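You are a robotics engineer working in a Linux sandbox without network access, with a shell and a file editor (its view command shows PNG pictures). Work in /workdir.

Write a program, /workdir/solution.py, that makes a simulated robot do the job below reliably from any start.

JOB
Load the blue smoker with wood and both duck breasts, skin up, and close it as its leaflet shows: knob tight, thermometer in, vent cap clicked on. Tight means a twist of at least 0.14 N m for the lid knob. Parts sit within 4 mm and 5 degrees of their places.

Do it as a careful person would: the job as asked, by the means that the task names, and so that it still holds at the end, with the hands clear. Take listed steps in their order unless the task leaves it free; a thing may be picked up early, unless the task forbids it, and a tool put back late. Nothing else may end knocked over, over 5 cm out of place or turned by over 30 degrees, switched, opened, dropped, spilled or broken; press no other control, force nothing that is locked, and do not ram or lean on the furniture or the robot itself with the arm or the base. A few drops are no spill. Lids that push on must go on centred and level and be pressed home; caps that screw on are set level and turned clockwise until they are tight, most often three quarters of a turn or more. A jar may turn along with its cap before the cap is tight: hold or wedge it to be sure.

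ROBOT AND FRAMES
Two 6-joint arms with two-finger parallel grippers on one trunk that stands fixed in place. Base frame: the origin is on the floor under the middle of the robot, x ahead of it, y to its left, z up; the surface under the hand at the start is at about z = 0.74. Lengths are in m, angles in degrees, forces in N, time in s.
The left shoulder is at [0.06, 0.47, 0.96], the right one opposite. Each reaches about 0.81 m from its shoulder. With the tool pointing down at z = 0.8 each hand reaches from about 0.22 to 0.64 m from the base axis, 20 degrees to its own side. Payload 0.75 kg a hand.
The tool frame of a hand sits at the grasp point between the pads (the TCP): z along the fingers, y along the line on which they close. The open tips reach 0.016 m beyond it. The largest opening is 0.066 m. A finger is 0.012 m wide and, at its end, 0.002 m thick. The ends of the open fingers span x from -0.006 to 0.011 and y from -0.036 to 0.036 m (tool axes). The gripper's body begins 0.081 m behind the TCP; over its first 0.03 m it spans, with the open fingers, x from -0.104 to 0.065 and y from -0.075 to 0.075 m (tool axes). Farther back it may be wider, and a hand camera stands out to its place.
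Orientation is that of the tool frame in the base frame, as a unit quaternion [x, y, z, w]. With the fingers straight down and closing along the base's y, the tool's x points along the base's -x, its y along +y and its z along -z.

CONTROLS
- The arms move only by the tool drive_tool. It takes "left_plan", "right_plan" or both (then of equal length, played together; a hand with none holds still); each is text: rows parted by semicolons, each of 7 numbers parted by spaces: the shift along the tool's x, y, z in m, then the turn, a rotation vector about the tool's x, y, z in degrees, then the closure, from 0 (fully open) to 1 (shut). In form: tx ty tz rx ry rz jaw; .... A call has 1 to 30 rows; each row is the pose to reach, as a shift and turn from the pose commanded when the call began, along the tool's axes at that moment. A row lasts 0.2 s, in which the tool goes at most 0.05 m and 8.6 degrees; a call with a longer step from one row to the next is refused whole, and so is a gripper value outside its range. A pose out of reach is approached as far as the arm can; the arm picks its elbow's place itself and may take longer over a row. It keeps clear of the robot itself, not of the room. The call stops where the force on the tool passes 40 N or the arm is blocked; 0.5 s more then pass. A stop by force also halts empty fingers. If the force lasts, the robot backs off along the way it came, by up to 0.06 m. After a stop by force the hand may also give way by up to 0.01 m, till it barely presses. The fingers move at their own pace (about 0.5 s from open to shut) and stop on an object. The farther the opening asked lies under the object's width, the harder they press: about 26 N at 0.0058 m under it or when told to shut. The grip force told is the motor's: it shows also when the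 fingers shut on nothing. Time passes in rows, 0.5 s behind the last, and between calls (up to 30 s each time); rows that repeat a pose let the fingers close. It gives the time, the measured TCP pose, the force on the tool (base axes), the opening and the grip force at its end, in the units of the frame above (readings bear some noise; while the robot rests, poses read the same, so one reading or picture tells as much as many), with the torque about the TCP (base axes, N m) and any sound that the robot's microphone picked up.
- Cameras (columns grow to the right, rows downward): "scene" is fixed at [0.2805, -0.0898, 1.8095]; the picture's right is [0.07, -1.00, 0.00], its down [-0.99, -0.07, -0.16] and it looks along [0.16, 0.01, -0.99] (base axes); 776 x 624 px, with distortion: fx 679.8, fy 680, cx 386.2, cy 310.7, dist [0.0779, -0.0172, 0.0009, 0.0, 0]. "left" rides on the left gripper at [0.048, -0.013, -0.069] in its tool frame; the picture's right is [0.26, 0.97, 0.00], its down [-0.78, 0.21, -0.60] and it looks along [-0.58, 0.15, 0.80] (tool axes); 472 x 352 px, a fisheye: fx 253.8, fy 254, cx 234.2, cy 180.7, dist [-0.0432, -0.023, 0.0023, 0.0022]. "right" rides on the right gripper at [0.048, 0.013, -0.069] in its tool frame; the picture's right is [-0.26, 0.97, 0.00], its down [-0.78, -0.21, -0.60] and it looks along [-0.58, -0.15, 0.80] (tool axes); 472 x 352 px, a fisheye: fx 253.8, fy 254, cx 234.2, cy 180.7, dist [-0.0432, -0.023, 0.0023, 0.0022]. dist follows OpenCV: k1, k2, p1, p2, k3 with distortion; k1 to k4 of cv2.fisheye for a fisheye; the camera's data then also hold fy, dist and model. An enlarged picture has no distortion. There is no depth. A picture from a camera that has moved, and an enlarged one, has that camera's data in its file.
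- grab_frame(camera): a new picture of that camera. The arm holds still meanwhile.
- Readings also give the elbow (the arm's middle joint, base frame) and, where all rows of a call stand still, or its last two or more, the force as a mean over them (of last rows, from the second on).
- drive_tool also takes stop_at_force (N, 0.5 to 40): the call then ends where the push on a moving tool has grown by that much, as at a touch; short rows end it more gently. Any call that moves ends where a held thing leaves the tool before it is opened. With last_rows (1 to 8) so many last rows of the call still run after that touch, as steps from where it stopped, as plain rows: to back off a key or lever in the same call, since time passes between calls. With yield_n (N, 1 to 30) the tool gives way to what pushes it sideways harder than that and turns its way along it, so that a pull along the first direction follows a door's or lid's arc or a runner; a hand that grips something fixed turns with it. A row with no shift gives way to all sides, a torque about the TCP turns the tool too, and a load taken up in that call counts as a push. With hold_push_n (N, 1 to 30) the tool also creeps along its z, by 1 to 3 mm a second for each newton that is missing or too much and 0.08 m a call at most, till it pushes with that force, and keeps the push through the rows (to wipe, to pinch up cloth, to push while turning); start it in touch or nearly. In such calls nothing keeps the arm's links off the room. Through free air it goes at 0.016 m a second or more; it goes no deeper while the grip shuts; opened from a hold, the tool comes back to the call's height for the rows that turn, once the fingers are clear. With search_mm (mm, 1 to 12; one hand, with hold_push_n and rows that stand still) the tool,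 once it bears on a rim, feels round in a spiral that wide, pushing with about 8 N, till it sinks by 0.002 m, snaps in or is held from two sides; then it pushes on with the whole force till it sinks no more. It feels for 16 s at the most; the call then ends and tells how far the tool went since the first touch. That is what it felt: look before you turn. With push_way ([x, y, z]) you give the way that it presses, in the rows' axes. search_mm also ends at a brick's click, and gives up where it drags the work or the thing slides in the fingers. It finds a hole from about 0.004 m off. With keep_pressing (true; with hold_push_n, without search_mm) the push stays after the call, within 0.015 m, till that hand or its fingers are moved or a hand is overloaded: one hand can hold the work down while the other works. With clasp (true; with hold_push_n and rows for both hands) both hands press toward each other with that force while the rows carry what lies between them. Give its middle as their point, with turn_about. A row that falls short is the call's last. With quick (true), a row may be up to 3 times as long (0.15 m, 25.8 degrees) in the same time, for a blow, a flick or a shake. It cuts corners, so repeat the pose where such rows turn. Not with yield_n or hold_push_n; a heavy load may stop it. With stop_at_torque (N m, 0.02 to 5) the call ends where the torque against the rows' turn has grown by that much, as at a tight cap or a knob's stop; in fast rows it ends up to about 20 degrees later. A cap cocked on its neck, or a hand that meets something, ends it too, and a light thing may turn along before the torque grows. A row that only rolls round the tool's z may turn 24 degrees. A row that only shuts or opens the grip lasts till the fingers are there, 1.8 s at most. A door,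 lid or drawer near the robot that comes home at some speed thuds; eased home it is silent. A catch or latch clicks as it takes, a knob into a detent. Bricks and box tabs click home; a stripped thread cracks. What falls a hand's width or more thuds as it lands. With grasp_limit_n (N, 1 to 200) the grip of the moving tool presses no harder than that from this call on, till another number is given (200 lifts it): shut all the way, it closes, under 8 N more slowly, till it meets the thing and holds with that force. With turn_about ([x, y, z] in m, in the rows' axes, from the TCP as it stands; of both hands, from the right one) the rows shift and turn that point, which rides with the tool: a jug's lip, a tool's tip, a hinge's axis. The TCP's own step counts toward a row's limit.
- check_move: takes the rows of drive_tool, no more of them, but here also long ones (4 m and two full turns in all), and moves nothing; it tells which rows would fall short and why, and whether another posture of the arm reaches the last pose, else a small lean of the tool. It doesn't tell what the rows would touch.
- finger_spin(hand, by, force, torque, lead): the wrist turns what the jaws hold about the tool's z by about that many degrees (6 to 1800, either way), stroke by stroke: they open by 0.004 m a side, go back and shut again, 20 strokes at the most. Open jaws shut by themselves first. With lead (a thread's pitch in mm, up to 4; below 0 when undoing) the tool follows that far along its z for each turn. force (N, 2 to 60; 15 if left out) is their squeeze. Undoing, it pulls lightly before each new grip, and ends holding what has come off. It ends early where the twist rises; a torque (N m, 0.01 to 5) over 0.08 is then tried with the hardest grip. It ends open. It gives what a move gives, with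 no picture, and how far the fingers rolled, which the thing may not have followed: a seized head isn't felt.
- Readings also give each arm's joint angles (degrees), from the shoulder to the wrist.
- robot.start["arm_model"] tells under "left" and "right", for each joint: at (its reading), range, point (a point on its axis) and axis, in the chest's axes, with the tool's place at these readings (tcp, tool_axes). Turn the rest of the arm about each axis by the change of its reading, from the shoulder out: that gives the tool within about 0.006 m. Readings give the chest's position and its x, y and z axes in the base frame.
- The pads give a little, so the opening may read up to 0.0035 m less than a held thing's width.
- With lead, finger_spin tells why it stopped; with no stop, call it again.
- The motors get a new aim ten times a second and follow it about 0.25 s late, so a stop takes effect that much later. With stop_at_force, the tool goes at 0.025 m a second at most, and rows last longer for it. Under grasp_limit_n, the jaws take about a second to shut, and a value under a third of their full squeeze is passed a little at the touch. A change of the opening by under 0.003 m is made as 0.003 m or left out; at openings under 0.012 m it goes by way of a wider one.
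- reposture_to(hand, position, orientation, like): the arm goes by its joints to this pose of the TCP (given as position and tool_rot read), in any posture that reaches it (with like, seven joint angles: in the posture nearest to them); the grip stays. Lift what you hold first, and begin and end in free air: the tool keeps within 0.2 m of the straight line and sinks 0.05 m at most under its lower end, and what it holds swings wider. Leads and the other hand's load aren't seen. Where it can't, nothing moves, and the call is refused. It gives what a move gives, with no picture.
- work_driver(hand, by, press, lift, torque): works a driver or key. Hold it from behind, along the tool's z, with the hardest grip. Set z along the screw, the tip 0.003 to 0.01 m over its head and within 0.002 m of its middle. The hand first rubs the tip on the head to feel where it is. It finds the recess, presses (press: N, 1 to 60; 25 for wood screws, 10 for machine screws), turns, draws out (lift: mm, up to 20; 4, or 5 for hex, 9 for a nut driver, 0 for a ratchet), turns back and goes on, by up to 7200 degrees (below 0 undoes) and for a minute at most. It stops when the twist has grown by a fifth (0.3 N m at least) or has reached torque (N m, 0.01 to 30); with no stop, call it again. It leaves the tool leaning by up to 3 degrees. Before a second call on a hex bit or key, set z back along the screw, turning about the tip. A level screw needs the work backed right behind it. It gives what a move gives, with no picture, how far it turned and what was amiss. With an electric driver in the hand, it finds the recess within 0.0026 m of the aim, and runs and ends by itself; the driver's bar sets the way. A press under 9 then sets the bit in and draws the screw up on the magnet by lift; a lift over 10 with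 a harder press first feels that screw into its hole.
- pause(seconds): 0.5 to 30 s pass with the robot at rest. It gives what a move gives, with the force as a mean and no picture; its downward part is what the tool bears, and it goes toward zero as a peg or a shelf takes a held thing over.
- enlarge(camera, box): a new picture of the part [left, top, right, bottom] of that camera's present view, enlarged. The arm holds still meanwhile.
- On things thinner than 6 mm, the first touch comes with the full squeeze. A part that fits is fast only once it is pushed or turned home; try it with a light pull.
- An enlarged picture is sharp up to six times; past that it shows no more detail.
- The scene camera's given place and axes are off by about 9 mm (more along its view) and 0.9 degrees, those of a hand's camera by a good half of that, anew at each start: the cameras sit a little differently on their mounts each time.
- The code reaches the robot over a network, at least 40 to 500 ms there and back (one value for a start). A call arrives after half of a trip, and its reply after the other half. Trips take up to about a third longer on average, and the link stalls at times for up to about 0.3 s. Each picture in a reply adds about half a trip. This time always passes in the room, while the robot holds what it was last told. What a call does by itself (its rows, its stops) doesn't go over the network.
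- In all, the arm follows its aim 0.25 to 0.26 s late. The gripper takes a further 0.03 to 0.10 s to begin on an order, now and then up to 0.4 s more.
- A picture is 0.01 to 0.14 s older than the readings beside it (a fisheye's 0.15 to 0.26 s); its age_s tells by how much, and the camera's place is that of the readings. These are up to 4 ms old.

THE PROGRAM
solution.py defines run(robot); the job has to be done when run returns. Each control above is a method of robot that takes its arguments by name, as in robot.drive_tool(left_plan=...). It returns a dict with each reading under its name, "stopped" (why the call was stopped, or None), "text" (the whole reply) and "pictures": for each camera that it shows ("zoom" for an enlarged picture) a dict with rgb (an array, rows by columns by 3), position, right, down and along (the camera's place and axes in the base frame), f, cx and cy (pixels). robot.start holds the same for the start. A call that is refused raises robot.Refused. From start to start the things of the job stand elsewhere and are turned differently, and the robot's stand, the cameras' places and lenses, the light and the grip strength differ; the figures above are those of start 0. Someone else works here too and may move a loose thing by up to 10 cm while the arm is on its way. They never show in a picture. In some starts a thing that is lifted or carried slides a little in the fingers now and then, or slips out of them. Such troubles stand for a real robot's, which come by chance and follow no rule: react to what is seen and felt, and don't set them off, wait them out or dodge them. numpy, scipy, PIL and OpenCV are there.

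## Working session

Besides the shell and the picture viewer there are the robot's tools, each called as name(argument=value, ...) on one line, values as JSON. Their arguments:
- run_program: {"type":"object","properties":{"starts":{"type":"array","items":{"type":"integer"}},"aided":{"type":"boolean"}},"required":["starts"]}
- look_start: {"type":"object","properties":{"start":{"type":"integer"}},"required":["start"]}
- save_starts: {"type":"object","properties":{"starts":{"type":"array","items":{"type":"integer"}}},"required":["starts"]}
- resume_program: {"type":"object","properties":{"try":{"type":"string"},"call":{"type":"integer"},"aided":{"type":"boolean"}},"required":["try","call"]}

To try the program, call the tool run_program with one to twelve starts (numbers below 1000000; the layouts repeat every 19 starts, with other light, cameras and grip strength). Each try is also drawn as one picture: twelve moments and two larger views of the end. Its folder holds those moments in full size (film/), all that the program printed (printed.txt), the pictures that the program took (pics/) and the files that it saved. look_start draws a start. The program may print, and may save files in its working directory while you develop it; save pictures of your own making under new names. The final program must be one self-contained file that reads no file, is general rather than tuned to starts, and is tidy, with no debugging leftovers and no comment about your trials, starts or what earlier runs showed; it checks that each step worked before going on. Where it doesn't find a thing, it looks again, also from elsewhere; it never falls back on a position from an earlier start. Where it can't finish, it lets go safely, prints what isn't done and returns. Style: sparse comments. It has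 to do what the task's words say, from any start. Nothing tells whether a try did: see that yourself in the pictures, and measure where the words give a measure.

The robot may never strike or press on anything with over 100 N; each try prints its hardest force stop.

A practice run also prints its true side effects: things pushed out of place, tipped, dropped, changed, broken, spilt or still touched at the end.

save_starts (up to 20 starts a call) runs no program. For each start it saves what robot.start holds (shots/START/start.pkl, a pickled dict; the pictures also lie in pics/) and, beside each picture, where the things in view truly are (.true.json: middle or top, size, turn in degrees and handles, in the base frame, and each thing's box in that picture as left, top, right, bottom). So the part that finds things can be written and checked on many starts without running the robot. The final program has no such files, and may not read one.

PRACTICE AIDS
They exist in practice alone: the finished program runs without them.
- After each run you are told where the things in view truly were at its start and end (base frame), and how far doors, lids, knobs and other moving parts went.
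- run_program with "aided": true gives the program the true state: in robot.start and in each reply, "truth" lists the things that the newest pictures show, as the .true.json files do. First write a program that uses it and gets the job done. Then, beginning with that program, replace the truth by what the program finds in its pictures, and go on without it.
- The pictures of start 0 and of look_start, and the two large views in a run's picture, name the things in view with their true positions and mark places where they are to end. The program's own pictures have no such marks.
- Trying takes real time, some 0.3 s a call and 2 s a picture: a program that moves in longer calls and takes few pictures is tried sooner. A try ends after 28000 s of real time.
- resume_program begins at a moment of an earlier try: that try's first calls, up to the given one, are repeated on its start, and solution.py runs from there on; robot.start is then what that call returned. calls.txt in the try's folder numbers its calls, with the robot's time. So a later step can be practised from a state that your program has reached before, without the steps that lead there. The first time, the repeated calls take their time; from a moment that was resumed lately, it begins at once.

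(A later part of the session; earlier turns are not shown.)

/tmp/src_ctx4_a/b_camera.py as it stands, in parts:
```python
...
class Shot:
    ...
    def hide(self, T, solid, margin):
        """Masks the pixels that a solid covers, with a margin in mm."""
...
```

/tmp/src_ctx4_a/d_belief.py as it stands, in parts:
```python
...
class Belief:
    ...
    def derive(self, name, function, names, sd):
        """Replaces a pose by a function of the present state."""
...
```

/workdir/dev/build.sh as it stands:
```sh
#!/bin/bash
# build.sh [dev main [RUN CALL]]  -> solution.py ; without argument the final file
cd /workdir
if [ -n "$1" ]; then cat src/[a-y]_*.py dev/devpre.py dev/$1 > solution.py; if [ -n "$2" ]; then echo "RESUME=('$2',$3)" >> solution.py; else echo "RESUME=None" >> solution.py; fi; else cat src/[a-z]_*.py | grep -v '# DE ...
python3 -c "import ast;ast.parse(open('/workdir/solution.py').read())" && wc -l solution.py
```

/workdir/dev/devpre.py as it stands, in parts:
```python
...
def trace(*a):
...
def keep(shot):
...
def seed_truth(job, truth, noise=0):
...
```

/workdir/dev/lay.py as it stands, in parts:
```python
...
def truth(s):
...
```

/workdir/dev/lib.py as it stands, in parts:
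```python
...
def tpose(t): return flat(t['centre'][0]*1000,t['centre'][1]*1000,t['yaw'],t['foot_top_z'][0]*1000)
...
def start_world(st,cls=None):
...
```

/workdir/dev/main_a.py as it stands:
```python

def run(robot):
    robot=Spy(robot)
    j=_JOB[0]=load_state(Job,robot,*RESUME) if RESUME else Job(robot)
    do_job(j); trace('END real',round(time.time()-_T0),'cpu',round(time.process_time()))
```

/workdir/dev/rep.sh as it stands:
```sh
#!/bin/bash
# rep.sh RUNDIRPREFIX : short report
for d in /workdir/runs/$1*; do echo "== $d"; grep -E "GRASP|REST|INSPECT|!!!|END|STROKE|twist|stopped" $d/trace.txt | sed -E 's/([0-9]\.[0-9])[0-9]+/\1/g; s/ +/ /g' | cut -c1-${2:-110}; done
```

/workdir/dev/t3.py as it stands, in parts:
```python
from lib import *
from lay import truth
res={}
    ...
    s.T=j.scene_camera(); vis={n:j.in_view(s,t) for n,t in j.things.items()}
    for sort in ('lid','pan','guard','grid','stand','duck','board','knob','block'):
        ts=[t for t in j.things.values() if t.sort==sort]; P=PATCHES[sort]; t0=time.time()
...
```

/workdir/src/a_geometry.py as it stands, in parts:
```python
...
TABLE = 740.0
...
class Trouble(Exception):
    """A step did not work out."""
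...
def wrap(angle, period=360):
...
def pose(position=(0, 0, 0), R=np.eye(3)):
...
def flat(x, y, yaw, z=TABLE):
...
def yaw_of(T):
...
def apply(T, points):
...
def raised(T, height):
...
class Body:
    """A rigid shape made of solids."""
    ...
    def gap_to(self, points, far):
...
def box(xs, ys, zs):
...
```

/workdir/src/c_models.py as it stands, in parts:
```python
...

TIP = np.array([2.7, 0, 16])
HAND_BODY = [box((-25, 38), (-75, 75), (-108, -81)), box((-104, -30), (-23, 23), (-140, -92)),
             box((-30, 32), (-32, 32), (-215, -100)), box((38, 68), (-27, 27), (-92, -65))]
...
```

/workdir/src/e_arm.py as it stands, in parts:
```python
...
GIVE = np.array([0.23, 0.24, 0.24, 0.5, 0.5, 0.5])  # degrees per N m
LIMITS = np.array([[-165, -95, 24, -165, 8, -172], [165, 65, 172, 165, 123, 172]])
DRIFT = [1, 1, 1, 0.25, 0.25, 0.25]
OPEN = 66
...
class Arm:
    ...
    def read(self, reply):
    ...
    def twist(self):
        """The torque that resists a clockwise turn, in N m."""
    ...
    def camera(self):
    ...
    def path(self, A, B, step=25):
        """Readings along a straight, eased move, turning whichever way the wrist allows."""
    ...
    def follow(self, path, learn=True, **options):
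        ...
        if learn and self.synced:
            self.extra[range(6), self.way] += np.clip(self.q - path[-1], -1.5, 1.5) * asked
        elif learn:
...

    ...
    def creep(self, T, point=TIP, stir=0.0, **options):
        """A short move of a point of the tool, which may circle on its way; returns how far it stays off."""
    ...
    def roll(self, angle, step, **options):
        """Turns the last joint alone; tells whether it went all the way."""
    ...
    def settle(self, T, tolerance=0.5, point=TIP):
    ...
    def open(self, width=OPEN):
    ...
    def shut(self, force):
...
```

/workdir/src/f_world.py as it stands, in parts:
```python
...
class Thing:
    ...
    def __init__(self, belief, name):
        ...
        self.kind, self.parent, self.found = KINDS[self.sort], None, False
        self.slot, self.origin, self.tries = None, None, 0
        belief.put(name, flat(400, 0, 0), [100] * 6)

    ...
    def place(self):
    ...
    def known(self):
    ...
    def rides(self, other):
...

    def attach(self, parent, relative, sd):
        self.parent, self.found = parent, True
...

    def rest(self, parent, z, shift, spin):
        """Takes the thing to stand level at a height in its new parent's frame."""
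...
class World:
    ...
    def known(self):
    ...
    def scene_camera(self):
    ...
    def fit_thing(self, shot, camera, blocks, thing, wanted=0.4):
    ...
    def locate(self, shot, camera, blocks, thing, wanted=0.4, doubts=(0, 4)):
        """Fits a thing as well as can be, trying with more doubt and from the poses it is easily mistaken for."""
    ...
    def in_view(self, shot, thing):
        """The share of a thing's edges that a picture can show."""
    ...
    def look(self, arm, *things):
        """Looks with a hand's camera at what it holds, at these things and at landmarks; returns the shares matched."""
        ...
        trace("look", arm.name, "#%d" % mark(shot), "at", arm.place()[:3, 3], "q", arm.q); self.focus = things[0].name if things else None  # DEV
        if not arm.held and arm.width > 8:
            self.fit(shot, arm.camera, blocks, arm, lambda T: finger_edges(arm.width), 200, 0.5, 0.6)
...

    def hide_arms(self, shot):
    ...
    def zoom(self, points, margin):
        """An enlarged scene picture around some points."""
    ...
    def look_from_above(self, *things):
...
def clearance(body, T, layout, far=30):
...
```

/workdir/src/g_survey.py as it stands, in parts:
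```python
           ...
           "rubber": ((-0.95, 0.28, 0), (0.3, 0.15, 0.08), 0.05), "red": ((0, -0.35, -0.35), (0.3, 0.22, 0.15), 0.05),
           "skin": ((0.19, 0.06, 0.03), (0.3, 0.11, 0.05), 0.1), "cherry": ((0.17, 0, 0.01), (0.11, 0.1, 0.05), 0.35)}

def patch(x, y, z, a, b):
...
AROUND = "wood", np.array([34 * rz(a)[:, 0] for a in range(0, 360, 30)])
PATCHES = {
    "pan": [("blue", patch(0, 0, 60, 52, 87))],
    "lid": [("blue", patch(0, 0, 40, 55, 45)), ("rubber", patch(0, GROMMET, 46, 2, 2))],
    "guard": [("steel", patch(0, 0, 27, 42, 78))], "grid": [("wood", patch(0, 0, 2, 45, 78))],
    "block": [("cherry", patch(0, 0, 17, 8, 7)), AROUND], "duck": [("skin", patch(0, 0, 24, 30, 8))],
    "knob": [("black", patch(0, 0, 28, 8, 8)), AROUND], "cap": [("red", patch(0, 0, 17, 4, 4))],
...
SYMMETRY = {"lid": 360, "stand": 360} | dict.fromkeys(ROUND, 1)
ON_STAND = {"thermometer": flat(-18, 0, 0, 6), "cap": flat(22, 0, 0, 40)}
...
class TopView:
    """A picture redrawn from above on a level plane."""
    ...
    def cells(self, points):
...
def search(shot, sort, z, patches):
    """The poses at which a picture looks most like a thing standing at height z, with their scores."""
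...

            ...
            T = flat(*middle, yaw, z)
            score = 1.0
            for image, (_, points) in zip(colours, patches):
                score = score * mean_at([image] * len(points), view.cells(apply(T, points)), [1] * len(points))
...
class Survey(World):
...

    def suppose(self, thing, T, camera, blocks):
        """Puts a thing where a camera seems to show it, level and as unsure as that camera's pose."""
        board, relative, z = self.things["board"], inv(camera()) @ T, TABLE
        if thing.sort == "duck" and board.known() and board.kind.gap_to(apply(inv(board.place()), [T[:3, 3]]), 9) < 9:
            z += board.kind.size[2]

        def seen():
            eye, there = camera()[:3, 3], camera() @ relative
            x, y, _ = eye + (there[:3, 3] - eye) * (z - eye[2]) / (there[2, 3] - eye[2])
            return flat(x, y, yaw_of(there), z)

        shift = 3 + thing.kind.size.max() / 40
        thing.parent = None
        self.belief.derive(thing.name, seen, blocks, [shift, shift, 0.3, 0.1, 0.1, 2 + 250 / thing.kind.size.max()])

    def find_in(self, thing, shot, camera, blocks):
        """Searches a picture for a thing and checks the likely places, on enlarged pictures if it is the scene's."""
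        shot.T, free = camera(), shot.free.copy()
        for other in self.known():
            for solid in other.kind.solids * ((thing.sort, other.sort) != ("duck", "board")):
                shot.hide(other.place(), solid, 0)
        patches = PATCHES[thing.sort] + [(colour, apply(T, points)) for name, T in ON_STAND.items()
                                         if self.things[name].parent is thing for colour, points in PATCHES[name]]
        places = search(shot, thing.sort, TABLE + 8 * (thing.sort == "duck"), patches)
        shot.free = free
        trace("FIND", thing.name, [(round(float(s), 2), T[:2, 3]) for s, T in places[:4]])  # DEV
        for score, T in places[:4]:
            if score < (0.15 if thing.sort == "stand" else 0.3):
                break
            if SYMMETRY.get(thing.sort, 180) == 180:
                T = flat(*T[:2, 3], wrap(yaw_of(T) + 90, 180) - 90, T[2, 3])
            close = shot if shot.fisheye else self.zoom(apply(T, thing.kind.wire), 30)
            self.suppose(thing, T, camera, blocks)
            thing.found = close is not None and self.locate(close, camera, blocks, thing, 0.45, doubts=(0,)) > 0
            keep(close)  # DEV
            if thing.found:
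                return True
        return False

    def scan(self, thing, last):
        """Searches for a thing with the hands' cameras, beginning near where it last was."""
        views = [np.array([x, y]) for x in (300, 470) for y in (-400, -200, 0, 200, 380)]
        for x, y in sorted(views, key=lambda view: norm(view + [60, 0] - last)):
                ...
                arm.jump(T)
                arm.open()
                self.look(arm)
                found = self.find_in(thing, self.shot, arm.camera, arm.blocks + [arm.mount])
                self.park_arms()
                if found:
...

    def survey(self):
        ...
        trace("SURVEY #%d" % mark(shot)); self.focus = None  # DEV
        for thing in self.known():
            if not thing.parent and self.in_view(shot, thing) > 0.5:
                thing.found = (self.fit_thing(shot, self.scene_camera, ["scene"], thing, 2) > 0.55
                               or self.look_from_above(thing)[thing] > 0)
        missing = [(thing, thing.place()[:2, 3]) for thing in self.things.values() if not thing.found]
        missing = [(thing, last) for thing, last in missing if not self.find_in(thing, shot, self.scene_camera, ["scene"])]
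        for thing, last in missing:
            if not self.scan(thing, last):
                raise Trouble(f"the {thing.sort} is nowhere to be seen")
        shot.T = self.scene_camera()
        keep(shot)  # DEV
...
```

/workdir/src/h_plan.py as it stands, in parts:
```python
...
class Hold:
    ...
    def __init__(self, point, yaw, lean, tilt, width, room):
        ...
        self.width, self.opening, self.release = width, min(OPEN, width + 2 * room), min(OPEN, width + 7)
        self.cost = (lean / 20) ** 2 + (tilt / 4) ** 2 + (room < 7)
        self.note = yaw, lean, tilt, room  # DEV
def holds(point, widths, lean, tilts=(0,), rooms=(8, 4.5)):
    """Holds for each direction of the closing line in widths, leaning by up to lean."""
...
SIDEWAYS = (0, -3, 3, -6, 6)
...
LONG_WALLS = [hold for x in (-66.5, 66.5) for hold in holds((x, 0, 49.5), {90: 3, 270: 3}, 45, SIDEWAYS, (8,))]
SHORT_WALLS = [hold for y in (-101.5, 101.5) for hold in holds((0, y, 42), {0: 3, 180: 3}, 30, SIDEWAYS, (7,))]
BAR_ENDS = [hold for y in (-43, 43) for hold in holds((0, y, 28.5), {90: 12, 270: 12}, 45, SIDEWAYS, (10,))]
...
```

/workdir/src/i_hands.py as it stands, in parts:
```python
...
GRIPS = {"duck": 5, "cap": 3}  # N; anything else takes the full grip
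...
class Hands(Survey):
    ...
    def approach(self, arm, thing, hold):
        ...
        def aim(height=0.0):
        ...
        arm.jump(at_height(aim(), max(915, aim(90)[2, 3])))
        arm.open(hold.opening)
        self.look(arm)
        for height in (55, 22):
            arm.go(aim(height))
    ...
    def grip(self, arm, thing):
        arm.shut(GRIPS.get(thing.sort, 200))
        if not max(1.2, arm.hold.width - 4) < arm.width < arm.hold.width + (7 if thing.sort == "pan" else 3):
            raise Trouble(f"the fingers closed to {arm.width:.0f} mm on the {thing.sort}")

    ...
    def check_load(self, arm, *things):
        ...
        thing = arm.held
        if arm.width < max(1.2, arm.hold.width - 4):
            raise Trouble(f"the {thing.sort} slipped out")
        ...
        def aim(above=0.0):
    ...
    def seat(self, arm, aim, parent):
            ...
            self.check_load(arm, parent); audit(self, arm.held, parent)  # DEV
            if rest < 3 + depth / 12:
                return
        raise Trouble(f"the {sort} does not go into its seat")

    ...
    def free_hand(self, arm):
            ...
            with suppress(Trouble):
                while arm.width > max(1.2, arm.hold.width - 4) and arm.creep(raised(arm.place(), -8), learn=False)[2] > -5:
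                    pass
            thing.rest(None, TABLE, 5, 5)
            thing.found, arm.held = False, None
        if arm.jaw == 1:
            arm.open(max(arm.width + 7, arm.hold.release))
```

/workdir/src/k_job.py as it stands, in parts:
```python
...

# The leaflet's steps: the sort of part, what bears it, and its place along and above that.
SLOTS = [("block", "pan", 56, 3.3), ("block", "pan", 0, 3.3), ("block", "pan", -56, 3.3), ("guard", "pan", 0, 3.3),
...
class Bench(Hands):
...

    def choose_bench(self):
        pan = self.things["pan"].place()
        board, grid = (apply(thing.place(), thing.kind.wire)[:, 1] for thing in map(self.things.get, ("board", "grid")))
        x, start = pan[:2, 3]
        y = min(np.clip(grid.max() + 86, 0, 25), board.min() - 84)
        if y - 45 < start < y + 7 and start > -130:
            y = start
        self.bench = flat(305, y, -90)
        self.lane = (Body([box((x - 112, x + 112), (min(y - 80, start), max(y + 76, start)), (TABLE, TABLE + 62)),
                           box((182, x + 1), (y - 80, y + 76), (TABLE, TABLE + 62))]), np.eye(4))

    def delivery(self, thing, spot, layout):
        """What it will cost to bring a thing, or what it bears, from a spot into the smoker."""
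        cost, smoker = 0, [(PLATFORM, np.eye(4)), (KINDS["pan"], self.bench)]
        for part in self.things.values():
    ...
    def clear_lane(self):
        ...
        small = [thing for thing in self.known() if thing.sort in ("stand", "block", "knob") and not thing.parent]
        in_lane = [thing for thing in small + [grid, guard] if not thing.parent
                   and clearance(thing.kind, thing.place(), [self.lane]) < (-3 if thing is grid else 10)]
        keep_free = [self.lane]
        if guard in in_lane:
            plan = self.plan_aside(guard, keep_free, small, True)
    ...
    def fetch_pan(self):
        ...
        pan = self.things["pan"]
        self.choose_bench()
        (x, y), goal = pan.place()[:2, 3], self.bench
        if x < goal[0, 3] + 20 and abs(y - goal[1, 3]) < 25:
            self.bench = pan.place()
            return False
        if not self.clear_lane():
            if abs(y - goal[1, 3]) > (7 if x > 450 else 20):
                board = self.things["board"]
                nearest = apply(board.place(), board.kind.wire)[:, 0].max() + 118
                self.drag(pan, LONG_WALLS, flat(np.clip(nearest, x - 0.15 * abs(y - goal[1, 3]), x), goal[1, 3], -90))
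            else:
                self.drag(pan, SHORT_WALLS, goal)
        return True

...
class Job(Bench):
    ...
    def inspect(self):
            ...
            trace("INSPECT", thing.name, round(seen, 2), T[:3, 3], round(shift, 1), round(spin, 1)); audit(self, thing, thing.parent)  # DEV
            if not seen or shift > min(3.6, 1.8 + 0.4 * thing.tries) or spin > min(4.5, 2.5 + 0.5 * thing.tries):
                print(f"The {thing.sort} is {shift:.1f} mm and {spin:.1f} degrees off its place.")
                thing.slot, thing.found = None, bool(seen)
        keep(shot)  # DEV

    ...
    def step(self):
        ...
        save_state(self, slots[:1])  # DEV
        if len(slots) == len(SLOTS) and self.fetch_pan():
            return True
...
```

```bash
cd /workdir && python3 - <<'EOF'
def sub(p,*pairs):
    s=open(p).read()
    for a,b in zip(pairs[::2],pairs[1::2]):
        assert s.count(a)==1,(p,a,s.count(a))
        s=s.replace(a,b)
    open(p,'w').write(s)
open('dev/ed.py','w').write('''def sub(p,*pairs):
    p='/workdir/src/'+p; s=open(p).read()
    for a,b in zip(pairs[::2],pairs[1::2]):
        assert s.count(a)==1,(p,a,s.count(a))
        s=s.replace(a,b)
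    open(p,'w').write(s)
''')
sub('src/e_arm.py',
'''self.extra[range(6), self.way] += np.clip(self.q - path[-1], -1.5, 1.5) * asked''','''self.extra[range(6), self.way] += np.clip(self.q - path[-1], -1.5, 1.5) * asked * LEARNING''',
'''LIMITS = np''','''LEARNING = np.array([0.35, 0.7, 0.5, 0.3, 0.3, 0.3])
LIMITS = np''')
sub('src/f_world.py','''if not arm.held and arm.width > 8:''','''if not arm.held and arm.width > OPEN - 3:''',
'''self.slot, self.origin, self.tries = None, None, 0''','''self.slot, self.origin, self.last, self.tries = None, None, None, 0''',
'''    def attach(self, parent, relative, sd):''','''    def lose(self):
        self.last, self.found = self.place(), False

    def attach(self, parent, relative, sd):''')
sub('src/g_survey.py',
'''"block": [("cherry", patch(0, 0, 17, 8, 7)), AROUND], "duck": [("skin", patch(0, 0, 24, 30, 8))],''',
'''"block": [("cherry", patch(0, 0, 17, 8, 7)), ("wood", patch(0, 0, 17, 6, 5)), AROUND],
    "duck": [("skin", patch(0, 0, 24, 30, 8))],''',
'''            score = 1.0
''','''            score = np.ones(1)
''',
'''        board, relative, z = self.things["board"], inv(camera()) @ T, TABLE
''','''        board, relative, z = self.things["board"], inv(camera()) @ T, TABLE + (thing.slot[3] if thing.slot else 0)
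''',
'''        patches = PATCHES[thing.sort] + [(colour, apply(T, points)) for name, T in ON_STAND.items()
                                         if self.things[name].parent is thing for colour, points in PATCHES[name]]
        places = search(shot, thing.sort, TABLE + 8 * (thing.sort == "duck"), patches)
        shot.free = free
''','''        z = TABLE + (thing.slot[3] if thing.slot else 8 * (thing.sort == "duck"))
        places, shot.free = search(shot, thing.sort, z, self.patches(thing)), free
        usual = -90 if thing.last is None else yaw_of(thing.last)
        if thing.last is not None:
            places.sort(key=lambda place: -place[0] * (1 + (norm((place[1] - thing.last)[:2, 3]) < 150)))
''',
'''            if score < (0.15 if thing.sort == "stand" else 0.3):
                break
            if SYMMETRY.get(thing.sort, 180) == 180:
                T = flat(*T[:2, 3], wrap(yaw_of(T) + 90, 180) - 90, T[2, 3])
''','''            if score < (0.15 if thing.sort == "stand" else 0.25):
                continue
            if thing.sort not in SYMMETRY or thing.slot:
                T = flat(*T[:2, 3], wrap(yaw_of(T) - usual, 180) + usual, z)
''',
'''            thing.found = close is not None and self.locate(close, camera, blocks, thing, 0.45, doubts=(0,)) > 0
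''','''            thing.found = close is not None
            thing.found = thing.found and self.locate(close, camera, blocks, thing, 0.45, doubts=(0,)) > 0
''',
'''    def find_in(self, thing''','''    def patches(self, thing):
        """The colours that a thing shows, given what lies in and on it."""
        riders = [other for other in self.things.values() if other.parent is thing]
        if riders and thing.sort != "stand":
            return PATCHES["lid"][:1] if thing.sort == "lid" else []
        return PATCHES[thing.sort] + [(colour, apply(self.belief[other.name], points))
                                      for other in riders for colour, points in PATCHES[other.sort]]

    def find_in(self, thing''',
'''    def scan(self, thing, last):
        """Searches for a thing with the hands' cameras, beginning near where it last was."""
''','''    def scan(self, thing):
        """Searches for a thing with the hands' cameras, beginning near where it last was."""
        last = (400, 0) if thing.last is None else thing.last[:2, 3]
''',
'''        for thing in self.known():
            if not thing.parent and self.in_view(shot, thing) > 0.5:
                thing.found = (self.fit_thing(shot, self.scene_camera, ["scene"], thing, 2) > 0.55
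                               or self.look_from_above(thing)[thing] > 0)
        missing = [(thing, thing.place()[:2, 3]) for thing in self.things.values() if not thing.found]
        missing = [(thing, last) for thing, last in missing if not self.find_in(thing, shot, self.scene_camera, ["scene"])]
        for thing, last in missing:
            if not self.scan(thing, last):
                raise Trouble(f"the {thing.sort} is nowhere to be seen")
''','''        for bearer in (None, self.things["stand"]):
            things = [thing for thing in self.things.values() if thing.parent is bearer]
            for thing in things:
                if (thing.found and self.in_view(shot, thing) > 0.5
                        and self.fit_thing(shot, self.scene_camera, ["scene"], thing, 2) < 0.55
                        and not self.look_from_above(thing)[thing]):
                    thing.lose()
            for thing in [thing for thing in things
                          if not thing.found and not self.find_in(thing, shot, self.scene_camera, ["scene"])]:
                if not self.scan(thing):
                    raise Trouble(f"the {thing.sort} is nowhere to be seen")
''')
sub('src/h_plan.py',
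'''        self.cost = (lean''','''        self.least = max(1.2, min(width - 4, 0.8 * width))
        self.cost = (lean''',
'''SHORT_WALLS = [hold for y in (-101.5, 101.5) for hold in holds((0, y, 42), {0: 3, 180: 3}, 30, SIDEWAYS, (7,))]''',
'''SHORT_WALLS = {z: [hold for y in (-101.5, 101.5) for hold in holds((0, y, z), {0: 3, 180: 3}, 30, SIDEWAYS, (7,))]
               for z in (42, 52)}''')
sub('src/i_hands.py',
'''        arm.open(hold.opening)
        self.look(arm)
''','''        arm.open()
        self.look(arm)
        arm.jaw = 1 - hold.opening / OPEN
''',
'''        arm.shut(GRIPS.get(thing.sort, 200))
        if not max(1.2, arm.hold.width - 4) < arm.width < arm.hold.width + (7 if thing.sort == "pan" else 3):
''','''        most = arm.hold.width + (7 if thing.sort == "pan" else 3)
        arm.shut(GRIPS.get(thing.sort, 200))
        if arm.width > most and thing.sort in GRIPS:  # a light grip stalls if the fingertips rub on something
            arm.creep(raised(arm.place(), 2.5))
            arm.shut(GRIPS[thing.sort])
        if not arm.hold.least < arm.width < most:
''',
'''        if arm.width < max(1.2, arm.hold.width - 4):''','''        if arm.width < arm.hold.least:''',
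'''while arm.width > max(1.2, arm.hold.width - 4) and''','''while arm.width > arm.hold.least and''',
'''            thing.found, arm.held = False, None
''','''            thing.lose()
            arm.held = None
''',
'''            if rest < 3 + depth / 12:
                return
''','''            if rest < 3 + depth / 12:
                return None if depth else arm.settle(aim(rest), point=self.belief[arm.held.name][:3, 3])
''')
sub('src/k_job.py',
'''        self.bench = flat(305, y, -90)
        self.lane = (Body([box((x - 112, x + 112), (min(y - 80, start), max(y + 76, start)), (TABLE, TABLE + 62)),
                           box((182, x + 1), (y - 80, y + 76), (TABLE, TABLE + 62))]), np.eye(4))
''','''        self.bench = flat(305, y, -90)

    def lane(self):
        (x, start), y = self.things["pan"].place()[:2, 3], self.bench[1, 3]
        return Body([box((x - 112, x + 112), (min(y - 80, start), max(y + 76, start + 1)), (TABLE, TABLE + 62)),
                     box((182, max(x, 415)), (y - 80, y + 76), (TABLE, TABLE + 62))]), np.eye(4)
''',
'''        x, start = pan[:2, 3]
        y = min(''','''        start = pan[1, 3]
        y = min(''',
'''        in_lane = [thing for thing in small + [grid, guard] if not thing.parent
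                   and clearance(thing.kind, thing.place(), [self.lane]) < (-3 if thing is grid else 10)]
        keep_free = [self.lane]
''','''        keep_free = [self.lane()]
        in_lane = [thing for thing in small + [grid, guard] if not thing.parent
                   and clearance(thing.kind, thing.place(), keep_free) < (-3 if thing is grid else 10)]
''',
'''        self.choose_bench()
        (x, y), goal = pan.place()[:2, 3], self.bench
        if x < goal[0, 3] + 20 and abs(y - goal[1, 3]) < 25:
            self.bench = pan.place()
            return False
''','''        (x, y), far = pan.place()[:2, 3], pan.place()[0, 3] > 450
        if far or self.bench is None:
            self.choose_bench()
        goal = self.bench
        if x < goal[0, 3] + 20 and abs(y - goal[1, 3]) < 25 and abs(wrap(yaw_of(pan.place()) + 90)) < 15:
            return False
''',
'''            if abs(y - goal[1, 3]) > (7 if x > 450 else 20):
                board = self.things["board"]
                nearest = apply(board.place(), board.kind.wire)[:, 0].max() + 118
                self.drag(pan, LONG_WALLS, flat(np.clip(nearest, x - 0.15 * abs(y - goal[1, 3]), x), goal[1, 3], -90))
            else:
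                self.drag(pan, SHORT_WALLS, goal)
''','''            if abs(y - goal[1, 3]) > (7 if far else 20):
                board, slant = self.things["board"], 0.15 * abs(y - goal[1, 3])
                nearest = min(x, apply(board.place(), board.kind.wire)[:, 0].max() + 118) if far else goal[0, 3]
                self.drag(pan, LONG_WALLS, flat(np.clip(nearest, x - slant, x + slant), goal[1, 3], -90))
            else:
                self.drag(pan, SHORT_WALLS[52 if self.things["grid"].slot else 42], goal)
''',
'''    def choose_bench(self):''','''    bench = None

    def choose_bench(self):''',
'''        if len(slots) == len(SLOTS) and self.fetch_pan():''','''        if not self.things["lid"].slot and self.fetch_pan():''',
'''shift > min(3.6, 1.8 + 0.4 * thing.tries) or spin > min(4.5, 2.5 + 0.5 * thing.tries)''','''shift > min(3.6, 2.3 + 0.3 * thing.tries) or spin > min(4.5, 2.9 + 0.4 * thing.tries)''',
'''                thing.slot, thing.found = None, bool(seen)
''','''                thing.slot = None
                if not seen:
                    thing.rest(None, TABLE, 5, 5)
                    thing.lose()
''',
'''            arm.open(hold.opening)
            if self.tight:
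''','''            for _ in range(14 * self.tight):  # DEV
                arm.roll(3, 4); trace("  twist+", round(arm.q[5], 1), round(arm.q[5] - arm.aim[5], 2), round(arm.twist(), 2))  # DEV
                if arm.twist() > 0.6: break  # DEV
            arm.open(hold.opening)
            if self.tight:
''')
EOF
sed -i 's/ds=/ds=/' dev/t3.py; cd dev; sed -i "s/for sort in ('lid','pan','guard','grid','stand','duck','board','knob','block'):/for sort in os.environ.get('SORTS','lid pan guard grid stand duck board knob block').split():/; s/^from lay import truth/from lay import truth\nimport os/" t3.py; time python3 t3.py 2>&1 | tail -22
```

```text
Still running in the background as job /tmp/bash_jobs.1000/9ae8a339a6da (pid 6084).
```

```bash
cat /tmp/bash_jobs.1000/9ae8a339a6da/stdout | cut -c1-140; cd /workdir && python3 - <<'EOF'
import sys; sys.path.insert(0,'dev')
from ed import sub
s=open('src/k_job.py').read()
a=s.index("# The leaflet's steps"); b=s.index('TURNS = ')
slots=s[a:b]; open('src/k_job.py','w').write(s[:a]+s[b:])
sub('c_models.py','''TIP = np.array''',slots+'''
TIP = np.array''')
s=open('src/g_survey.py').read()
a=s.index("    def suppose("); b=s.index('    def scan(')
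s=s[:a]+'''    def suppose(self, thing, T, camera, blocks):
        """Puts a thing where a camera seems to show it, level and as unsure as that camera's pose."""
        board, relative, z = self.things["board"], inv(camera()) @ T, T[2, 3]
        if thing.sort == "duck" and z < TABLE + 10 and board.known():
            z = TABLE + board.kind.size[2] * (board.kind.gap_to(apply(inv(board.place()), [T[:3, 3]]), 9) < 9)

        def seen():
            eye, there = camera()[:3, 3], camera() @ relative
            x, y, _ = eye + (there[:3, 3] - eye) * (z - eye[2]) / (there[2, 3] - eye[2])
            return flat(x, y, yaw_of(there), z)

        shift = 3 + thing.kind.size.max() / 40
        thing.parent, thing.found = None, True
        self.belief.derive(thing.name, seen, blocks, [shift, shift, 0.3, 0.1, 0.1, 2 + 250 / thing.kind.size.max()])

    def patches(self, thing, bearer):
        """The colours that a thing shows, given what bears it and what it bears."""
        riders = [other for other in self.things.values() if other.parent is thing and other.found]
        if bearer or (riders and thing.sort != "stand"):
            return [] if thing.sort in ("pan", "grid") else PATCHES[thing.sort][:1]
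        return PATCHES[thing.sort] + [(colour, apply(self.belief[other.name], points))
                                      for other in riders for colour, points in PATCHES[other.sort]]

    def candidates(self, thing, shot, bearer, z):
        """The likely poses of a thing at a height on the table or on its bearer, the likeliest first."""
        free, last = shot.free.copy(), thing.last
        for other in self.known():
            beneath = bearer and other.sort != thing.sort and (other.rides(bearer) or bearer.rides(other))
            if not beneath and (thing.sort, other.sort) != ("duck", "board"):
                for solid in other.kind.solids:
                    shot.hide(other.place(), solid, 0)
        places, shot.free = search(shot, thing.sort, z, self.patches(thing, bearer)), free
        trace("FIND", thing.name, bearer and bearer.name, [(round(float(s), 2), T[:2, 3]) for s, T in places[:4]])  # DEV
        if last is not None:
            places.sort(key=lambda place: -place[0] * (1 + (norm((place[1] - last)[:2, 3]) < 150)))
        usual = -90 if last is None else yaw_of(last)
        return [T if thing.sort in SYMMETRY and not thing.slot else flat(*T[:2, 3], wrap(yaw_of(T) - usual, 180) + usual, z)
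                for score, T in places if score > (0.15 if thing.sort == "stand" else 0.25)
                and (not bearer or (abs((inv(bearer.place()) @ T)[:2, 3]) < bearer.kind.size[:2] / 2).all())][:4]

    def find_in(self, thing, shot, camera, blocks):
        """Searches a picture for a thing and checks the likely places, on enlarged pictures if it is the scene's."""
        levels = [(None, TABLE + (thing.slot[3] if thing.slot else 8 * (thing.sort == "duck")))]
        for sort, name, _, z in SLOTS:
            bearer = self.things[name]
            if sort == thing.sort and thing.last is not None and not thing.slot and bearer.known() and len(levels) < 2:
                levels.insert(int(norm((bearer.place() - thing.last)[:2, 3]) > 110), (bearer, bearer.place()[2, 3] + z))
        for bearer, z in levels:
            shot.T = camera()
            for T in self.candidates(thing, shot, bearer, z):
                close = shot if shot.fisheye else self.zoom(apply(T, thing.kind.wire), 30)
                self.suppose(thing, T, camera, blocks)
                thing.found = close is not None and self.locate(close, camera, blocks, thing, 0.45, doubts=(0,)) > 0
                keep(close)  # DEV
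                if thing.found:
                    if bearer:
                        thing.rest(bearer, z - bearer.place()[2, 3], 1.5, 1.5)
                    return True
        return False

'''+s[b:]
open('src/g_survey.py','w').write(s)
sub('g_survey.py','''        for bearer in (None, self.things["stand"]):
            things = [thing for thing in self.things.values() if thing.parent is bearer]
''','''        standing = [thing for thing in self.things.values() if not thing.parent]
        riding = [thing for thing in self.things.values() if thing.parent and not thing.slot and thing.sort != "pan"]
        for things in (standing, riding):
''','''[("cherry", patch(0, 0, 17, 8, 7)), ("wood", patch(0, 0, 17, 6, 5)), AROUND]''','''[("wood", patch(0, 0, 17, 6, 5)), ("cherry", patch(0, 0, 17, 8, 7)), AROUND]''')
sub('k_job.py','''                    thing.rest(None, TABLE, 5, 5)
''','')
EOF
dev/build.sh main_a.py; cat dev/dry.py | head -60
```

```text
15 block 3 0.25 false 0.26 d 22 yaw 7 [array([ 398., -136.])]
24 pan 0.61 false 0.24 d 17 yaw 3 [array([542., 160.])]
24 duck 2 0.57 false 0.40 d 16 yaw 6 [array([ 658., -536.])]
24 block 1 0.00 false 0.34 d 358 yaw 20 [array([422., 292.])]
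24 block 3 0.00 false 0.34 d 320 yaw 24 [array([422., 292.])]
27 pan 0.64 false 0.31 d 14 yaw 1 [array([ 600., -162.])]
30 pan 0.70 false 0.24 d 15 yaw 0 [array([606., 166.])]
31 pan 0.64 false 0.18 d 17 yaw 1 [array([546., 130.])]
34 pan 0.68 false 0.34 d 14 yaw 2 [array([642., -78.])]
40 block 2 0.00 false 0.34 d 498 yaw 30 [array([448., 294.])]
47 pan 0.57 false 0.23 d 17 yaw 3 [array([566.,  82.])]
49 pan 0.70 false 0.26 d 14 yaw 0 [array([528., 110.])]
57 pan 0.58 false 0.30 d 14 yaw 2 [array([ 614., -162.])]
pan 33 score min/med 0.43 0.67 false med/max 0.26 0.39 d 7.2 yaw 0.9 t 1.2
grid 27 score min/med 0.58 0.68 false med/max 0.40 0.57 d 2.8 yaw 1.0 t 4.3
duck 42 score min/med 0.47 0.66 false med/max 0.46 0.55 d 3.2 yaw 2.0 t 0.8
block 93 score min/med 0.00 0.53 false med/max 0.28 0.37 d 3.0 yaw 3.0 t 0.6
guard 39 score min/med 0.54 0.75 false med/max 0.33 0.41 d 1.6 yaw 1.4 t 1.9
stand 22 score min/med 0.39 0.51 false med/max 0.06 0.13 d 2.5 yaw 2.5 t 0.3
knob 34 score min/med 0.58 0.76 false med/max 0.22 0.33 d 3.0 yaw 0.0 t 0.2
lid 26 score min/med 0.50 0.68 false med/max 0.25 0.38 d 1.7 yaw 0.8 t 1.2
board 9 score min/med 0.67 0.68 false med/max 0.39 0.51 d 2.2 yaw 1.0 t 1.8
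1894 solution.py
# planner dry run on the 19 layouts
from lib import *
from lay import truth
class Dry(Job):
    def is_bare(s,o): return o[:,1].max()<s.edge-10 and not ((o[:,0]>405)&(o[:,1]<s.py-375)).any() and o[:,1].min()>s.ymin
    def set_aside(s,t,plan):
        c,arm,hold,goal=plan; s.out.append(f"{t.name}>{arm.name[0]}{hold.note[:3]}({goal[0,3]:.0f},{goal[1,3]:.0f},{yaw_of(goal):.0f})c{c:.0f}"); t.attach(None,goal,[1]*6)
    def drag(s,t,ch,goal):
        p=plan_drag(s.arms,t,ch,goal,s.layout(t))
        if not p: raise Trouble('drag '+t.name)
        arm,hold,end=p; s.out.append(f"drag {t.name} {arm.name[0]}{hold.note[:3]}({end[0,3]:.0f},{end[1,3]:.0f})"); t.attach(None,end,[1]*6)
    def grasp(s,arm,t,hold): s.g=t,hold
    def put(s,arm,b,goal):
        t,hold=s.g; s.out.append(f"{t.name[:2]}:{arm.name[0]}{hold.note[1:3]}{ik(arm.side,t.place()@hold.T)[2]:.0f}/{ik(arm.side,b.place()@goal@hold.T)[2]:.0f}"); t.attach(b,goal,[1]*6)
def dry(st,shake=None):
    r=R(); r.start=pickle.load(open(f'/workdir/shots/{st}/start.pkl','rb')); j=Dry(r); seed_truth(j,truth(st)); j.out=[]; t0=time.time()
    j.edge=j.things['lid'].place()[1,3]+85; j.py=j.things['pan'].place()[1,3]; j.ymin=-300 if st==6 else -600
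    if shake: shake(j)
    try:
        for _ in range(16):
            if not j.fetch_pan(): break
        else: raise Trouble('loop')
        for _ in range(16):
            if j.open_slots(): j.load(j.open_slots()[0])
    except Trouble as e: j.out.append('!!! '+str(e))
    print(st,'%.0fs'%(time.time()-t0),' '.join(j.out).replace(', ',','),flush=True)
if __name__=='__main__':
    for st in (map(int,sys.argv[1:]) if sys.argv[1:] else range(19)): dry(st)
```

```bash
cd /workdir/dev && cat > t5.py <<'EOF'
from lib import *
from lay import truth
np.set_printoptions(precision=2)
B=[];C=[]
for st in list(range(0,59,3))+[24,40,25,41]:
    j=start_world(st); seed_truth(j,truth(st%19)); s=j.overview; j.hide_arms(s)
    for n in ('lid','pan','guard'): j.fit_thing(s,j.scene_camera,['scene'],j.things[n],.3)
    s.T=j.scene_camera(); v=TopView(s,757)
    def at(p):
        c=np.rint(v.cells(p)).astype(int); return v.tones[c[:,0],c[:,1]].mean(0) if v.free[c[:,0],c[:,1]].all() else None
    for t in j.things.values():
        if t.sort=='block':
            a=at(apply(t.place(),patch(0,0,17,5,5)))
            if a is not None: B.append(np.r_[st,a])
    for t in truth(st%19):
        if 'chunk' in t['name']:
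            a=at(apply(tpose(t),patch(0,0,22,5,5)))
            if a is not None: C.append(np.r_[st,a])
B=np.array(B);C=np.array(C)
print(np.percentile(B[:,1:],[0,5,50,95,100],axis=0)); print(np.percentile(C[:,1:],[0,5,50,95,100],axis=0)); print(B[np.isin(B[:,0],(24,40))])
EOF
python3 t5.py
```

```text
[[ 0.1  -0.11 -0.01]
 [ 0.12 -0.09 -0.  ]
 [ 0.18 -0.03  0.01]
 [ 0.25  0.23  0.08]
 [ 0.28  0.24  0.1 ]]
[[ 0.15  0.06 -0.11]
 [ 0.16  0.08 -0.11]
 [ 0.22  0.13 -0.06]
 [ 0.35  0.2  -0.01]
 [ 0.37  0.23  0.01]]
[[24.    0.12  0.23  0.05]
 [24.    0.12  0.24  0.05]
 [24.    0.12  0.23  0.05]
 [24.    0.12  0.24  0.05]
 [40.    0.13  0.03  0.09]]
```

```bash
cd /workdir && python3 - <<'EOF'
import sys; sys.path.insert(0,'dev')
from ed import sub
sub('g_survey.py','''[("wood", patch(0, 0, 17, 6, 5)), ("cherry"''','''[("pale", patch(0, 0, 17, 6, 5)), ("cherry"''',
'''"cherry": ((0.17, 0, 0.01), (0.11, 0.1, 0.05), 0.35)}''','''"cherry": ((0.17, 0, 0.01), (0.11, 0.1, 0.05), 0.35),
           "pale": ((0.18, 0.05, 0.04), (0.4, 0.3, 0.055), 0.05)}''',
'''                thing.found = close is not None and self.locate(close, camera, blocks, thing, 0.45, doubts=(0,)) > 0
''','''                wanted = 0.6 if thing.sort == "block" and not bearer else 0.45
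                thing.found = close is not None and self.locate(close, camera, blocks, thing, wanted, doubts=(0,)) > 0
''')
EOF
cd dev; SORTS=block python3 t3.py | tail; python3 dry.py 0 4 12 | cut -c1-250; cd ..; dev/build.sh main_a.py
```

```text
0 block 1 0.38 false 0.34 d 3 yaw 1 [array([ 640., -296.])]
7 block 2 0.36 false 0.38 d 4 yaw 1 [array([ 530., -378.])]
30 block 1 0.44 false 0.39 d 2 yaw 6 [array([ 564., -218.])]
33 block 2 0.42 false 0.38 d 3 yaw 5 [array([ 604., -104.])]
39 block 1 0.00 false 0.36 d 473 yaw 11 [array([ 530., -284.])]
40 block 2 0.40 false 0.38 d 3 yaw 0 [array([ 450., -374.])]
block 93 score min/med 0.00 0.55 false med/max 0.36 0.40 d 3.0 yaw 2.0 t 0.6
0 8s stand>r(0,0,0)(305,-275,-90)c0 block 1>r(267,0,0)(305,10,-79)c0 guard>r(270,-20,0)(335,-470,0)c1 drag pan r(90,35,0)(582,-124) drag pan r(180,0,0)(328,-124) drag pan r(0,0,0)(305,-124) bl:r(0,0)66/93 bl:r(0,0)104/102 bl:r(0,0)99/110 gu:r(0,0)137
4 24s stand>r(0,0,0)(425,-200,-90)c0 block 1>l(87,0,0)(335,85,-20)c0 block 2>r(177,15,0)(380,-425,-132)c2 block 3>r(-3,30,0)(320,-470,55)c5 guard>r(90,0,0)(305,-275,0)c0 drag pan l(90,45,-6)(597,-23) drag pan r(90,40,0)(593,-52) drag pan r(180,25,3)(
12 12s stand>r(180,25,0)(335,-155,-90)c2 block 1>r(-3,0,0)(410,-125,169)c0 drag guard l(90,45,-3)(474,16) guard>l(270,-20,3)(260,265,180)c2 drag pan l(90,40,0)(580,0) drag pan l(0,25,3)(351,0) drag pan l(0,25,0)(305,0) bl:r(-5,0)93/62 bl:r(0,0)122/68
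1896 solution.py
```

run_program(starts=[24,40], aided=true)

```text
start 24: the program ran to its end; ended at 389 s after 225 calls; force stops 0; side effects: none; picture: runs/030_start24/film.png
truly, at the start (base frame, m): smoker pan middle [0.599, 0.115, 0.771], turned -82.0 degrees; cherry wood block middle [0.339, 0.116, 0.748], turned 110.0 degrees; cherry wood block middle [0.426, -0.236, 0.748], turned 125.0 degrees; cherry wood block middle [0.318, 0.031, 0.748], turned -24.0 degrees; drip guard middle [0.612, -0.048, 0.758], turned -90.0 degrees; wire smoker grid middle [0.592, -0.2, 0.755], turned -91.0 degrees; cured duck breast middle [0.431, 0.302, 0.761], turned -92.0 degrees; cured duck breast middle [0.431, 0.158, 0.761], turned -88.0 degrees; smoker lid middle [0.587, 0.299, 0.766], turned -87.0 degrees; lid thermometer middle [0.421, 0.024, 0.772], turned -77.0 degrees; lid knob middle [0.325, -0.191, 0.754], turned 115.0 degrees; vent cap middle [0.43, -0.014, 0.788], turned 103.0 degrees; thermometer stand middle [0.425, 0.007, 0.76], turned -77.0 degrees; narrow meat board middle [0.431, 0.23, 0.744], turned -90.0 degrees; smoked duck chunk middle [0.449, -0.324, 0.762], turned 99.0 degrees; smoked duck chunk middle [0.523, -0.324, 0.762], turned 90.0 degrees
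truly, at the end (base frame, m): smoker pan middle [0.599, 0.115, 0.771], turned -82.0 degrees; cherry wood block middle [0.339, 0.116, 0.748], turned 110.0 degrees; cherry wood block middle [0.426, -0.236, 0.748], turned 125.0 degrees; cherry wood block middle [0.318, 0.031, 0.748], turned -24.0 degrees; drip guard middle [0.612, -0.048, 0.758], turned -90.0 degrees; wire smoker grid middle [0.592, -0.2, 0.755], turned -91.0 degrees; cured duck breast middle [0.431, 0.302, 0.761], turned -92.0 degrees; cured duck breast middle [0.431, 0.158, 0.761], turned -88.0 degrees; smoker lid middle [0.587, 0.299, 0.766], turned -87.0 degrees; lid thermometer middle [0.398, 0.066, 0.778], turned -73.0 degrees; lid knob middle [0.325, -0.191, 0.754], turned 115.0 degrees; vent cap middle [0.42, -0.009, 0.748], turned -23.0 degrees
Setback: the left arm stopped: stopped in row 9 (left hand): the held thing left the tool; the commanded pose is now the measured one.
Setback: the stand is nowhere to be seen.
Setback: the stand is nowhere to be seen.
Setback: the stand is nowhere to be seen.
Setback: the stand is nowhere to be seen.
Setback: the stand is nowhere to be seen.
Not done: put in the block, put in the block, put in the block, put in the guard, put in the grid, put in the duck, put in the duck, put in the lid, put in the knob, put in the cap, put in the thermometer, tighten the knob, click the cap on.

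start 40: the program ran to its end; ended at 662 s after 468 calls; force stops 0; side effects: none; picture: runs/030_start40/film.png
truly, at the start (base frame, m): smoker pan middle [0.603, 0.077, 0.771], turned -92.0 degrees; cherry wood block middle [0.347, -0.001, 0.748], turned 99.0 degrees; cherry wood block middle [0.378, -0.324, 0.748], turned -120.0 degrees; cherry wood block middle [0.277, -0.161, 0.748], turned 34.0 degrees; drip guard middle [0.57, -0.08, 0.758], turned -86.0 degrees; wire smoker grid middle [0.528, -0.241, 0.755], turned -82.0 degrees; cured duck breast middle [0.432, 0.269, 0.761], turned -92.0 degrees; cured duck breast middle [0.431, 0.125, 0.761], turned -88.0 degrees; smoker lid middle [0.6, 0.255, 0.766], turned 90.0 degrees; lid thermometer middle [0.406, -0.068, 0.772], turned -60.0 degrees; lid knob middle [0.298, -0.283, 0.754], turned 64.0 degrees; vent cap middle [0.427, -0.103, 0.788], turned 120.0 degrees; narrow meat board middle [0.432, 0.197, 0.744], turned -90.0 degrees; thermometer stand middle [0.416, -0.084, 0.76], turned -60.0 degrees
truly, at the end (base frame, m): smoker pan middle [0.303, -0.031, 0.771], turned -90.0 degrees; drip guard middle [0.312, -0.023, 0.802], turned -90.0 degrees; wire smoker grid middle [0.528, -0.241, 0.755], turned -82.0 degrees; cured duck breast middle [0.432, 0.269, 0.761], turned -92.0 degrees; cured duck breast middle [0.431, 0.125, 0.761], turned -88.0 degrees; smoker lid middle [0.6, 0.255, 0.766], turned 90.0 degrees; lid thermometer middle [0.363, -0.164, 0.772], turned -90.0 degrees; lid knob middle [0.298, -0.283, 0.754], turned 64.0 degrees; vent cap middle [0.363, -0.204, 0.788], turned 90.0 degrees; thermometer stand middle [0.363, -0.182, 0.76], turned -90.0 degrees
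Setback: the block is not where it was.
Setback: the left arm stopped: stopped in row 6 (left hand): the held thing left the tool; the commanded pose is now the measured one.
The guard is 3.1 mm and 0.2 degrees off its place.
Setback: the guard is not seen from the hand.
Setback: the guard is not where it was.
Setback: the guard is not where it was.
Setback: the guard is not where it was.
Not done: put in the guard, put in the grid, put in the duck, put in the duck, put in the lid, put in the knob, put in the cap, put in the thermometer, tighten the knob, click the cap on.
```

```bash
cd /workdir; awk '$1>=15 && $1<=42' runs/030_start24/trace.txt | grep -E "play|AUDIT|GRASP|look|fit stand|!!!" | sed -E 's/ +/ /g' | cut -c1-220 | tail -22; dev/rep.sh 030_start40 160 | grep -v "INSPECT block" | tail -18; ls runs/030_start24/film
```

```text
23 play left 6 dev [ 0.1 0.3 0.3 0.3 0.1 -0.1] F [-1.7 4. 3.7] w 60.0 {} 
24 play left 3 dev [-0.1 0.5 0.4 0.2 0.3 -0.3] F [-7.9 7.9 3.4] w 60.0 {} 
25 play left 4 dev [ 0.1 3.1 0.3 -0.1 0. 0.1] F [ 4.3 -3.5 -7.8] w 60.0 {} 
26 play left 3 dev [ 0.1 3. 0.3 -0.1 -0.2 0.5] F [ 11.4 -12.6 -7. ] w 60.0 {} 
27 play left 5 dev [ 0.1 0.1 0.4 0. -0.1 0.1] F [ 0.6 -0.7 3.1] w 60.0 {} 
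28 play left 3 dev [ 0.1 0.4 0.4 -0. 0. 0.3] F [-6.3 6.8 3.1] w 60.0 {} 
29 play left 3 dev [ 0.1 0.5 0.3 0.2 0.3 -0. ] F [-7.3 8.5 4.5] w 60.0 {} 
30 play left 3 dev [ 0.1 3. 0.4 0.2 0.3 -0.3] F [ 4.7 -6.3 -7.1] w 60.0 {} 
31 look left #17 at [422.2 11. 776.1] q [-48.8 53.2 59.7 -10.3 56.3 24.6]
31 fit stand ok 0.73 71 [-0.3 0.5 0.2 -0.1 -0. 0. ] sd [0.5 0.6 0.6 0.3 0.3 0.4]
31 AUDIT stand vs world err [-2.9 4.2 -0.1] yaw 1.0 tilt est 0.0 true 0 
32 play left 5 dev [ 0. 2.9 0.2 0.1 0.3 -0.3] F [ 7.1 -6.7 -0.5] w 43.2 {'grasp_limit_n': 200} 
33 play left 8 dev [ 0.1 3.5 0.5 -0.1 0.1 0.1] F [ 0. 0.8 -9.7] w 43.2 {} 
34 look left #18 at [422.1 10.6 795.9] q [-48.8 51.6 58.9 -10.3 59.1 24.2]
34 fit stand ok 0.42 35 [-0.4 3. -0.7 -1.4 0.7 -0.6] sd [0.8 1.3 1.4 2.1 1.6 1.6]
34 fit stand ok 0.38 32 [-0.3 2.4 -2.6 -5.1 -0.4 -0.2] sd [1.3 4.1 4.2 6.2 2.2 1.6]
35 play left 5 dev [ 0.1 3.4 0.9 0.1 -0.4 -0.1] F [ 0.2 0.3 -9. ] w 43.2 {} 
36 play left 21 dev [ -7.1 22.5 -35.9 4.5 13.7 -20.8] F [-3.3 3.9 -1.9] w 0.0 {} stopped in row 9 (left hand): the held thing left the tool; the commanded pose is now the measured one
36 !!! the left arm stopped: stopped in row 9 (left hand): the held thing left the tool; the commanded pose is now the measured one
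37 play left 5 dev [-0. 1.8 0.3 0. 0. 0. ] F [-2.3 1.2 -0.5] w 0.0 {'grasp_limit_n': 200} 
38 play left 3 dev [ 0.1 1.8 0.3 -0.3 0. 0.5] F [ 2.4 -1.8 0. ] w 50.9 {'grasp_limit_n': 200} 
39 play left 9 dev [ 0.2 3.5 0.5 -0.3 0. 0.2] F [-0.6 -0.3 -7.7] w 50.9 {} 
265 REST block -0.2
279 GRASP block 1 left (267, 5, 0, 8) [215.4 99.8 740. ]
312 REST block 1.0
325 GRASP guard left (90, -5, 0, 10) [320.8 169.6 740.2]
345 play left 12 dev [ 0. 7.6 4.4 -0.6 -9.4 0.8] F [ 1.9 -2.3 0.2] w 0.0 {} stopped in row 6 (left hand): the held thing left the tool; the commanded pose is no
345 !!! the left arm stopped: stopped in row 6 (left hand): the held thing left the tool; the commanded pose is now the measured one
353 GRASP guard left (270, -5, 0, 10) [314.5 176.4 740. ]
388 REST guard 1.0
402 INSPECT guard 0.9 [-0.4 3.1 3.3] 3.1 0.2
402 GRASP guard right (90, 0, 0, 10) [305.2 -30.3 743.3]
422 !!! the guard is not seen from the hand
441 GRASP guard right (270, 0, 0, 10) [308.2 -15.6 743.2]
446 !!! the guard is not where it was
451 GRASP guard right (90, 5, 0, 10) [308.1 -15.6 743.3]
456 !!! the guard is not where it was
461 GRASP guard right (270, -5, 0, 10) [308.1 -15.6 743.3]
466 !!! the guard is not where it was
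468 END real 844 cpu 68
00_0s.png
01_21s.png
02_45s.png
03_64s.png
04_92s.png
05_122s.png
06_146s.png
07_187s.png
08_230s.png
09_274s.png
10_325s.png
11_389s.png
```

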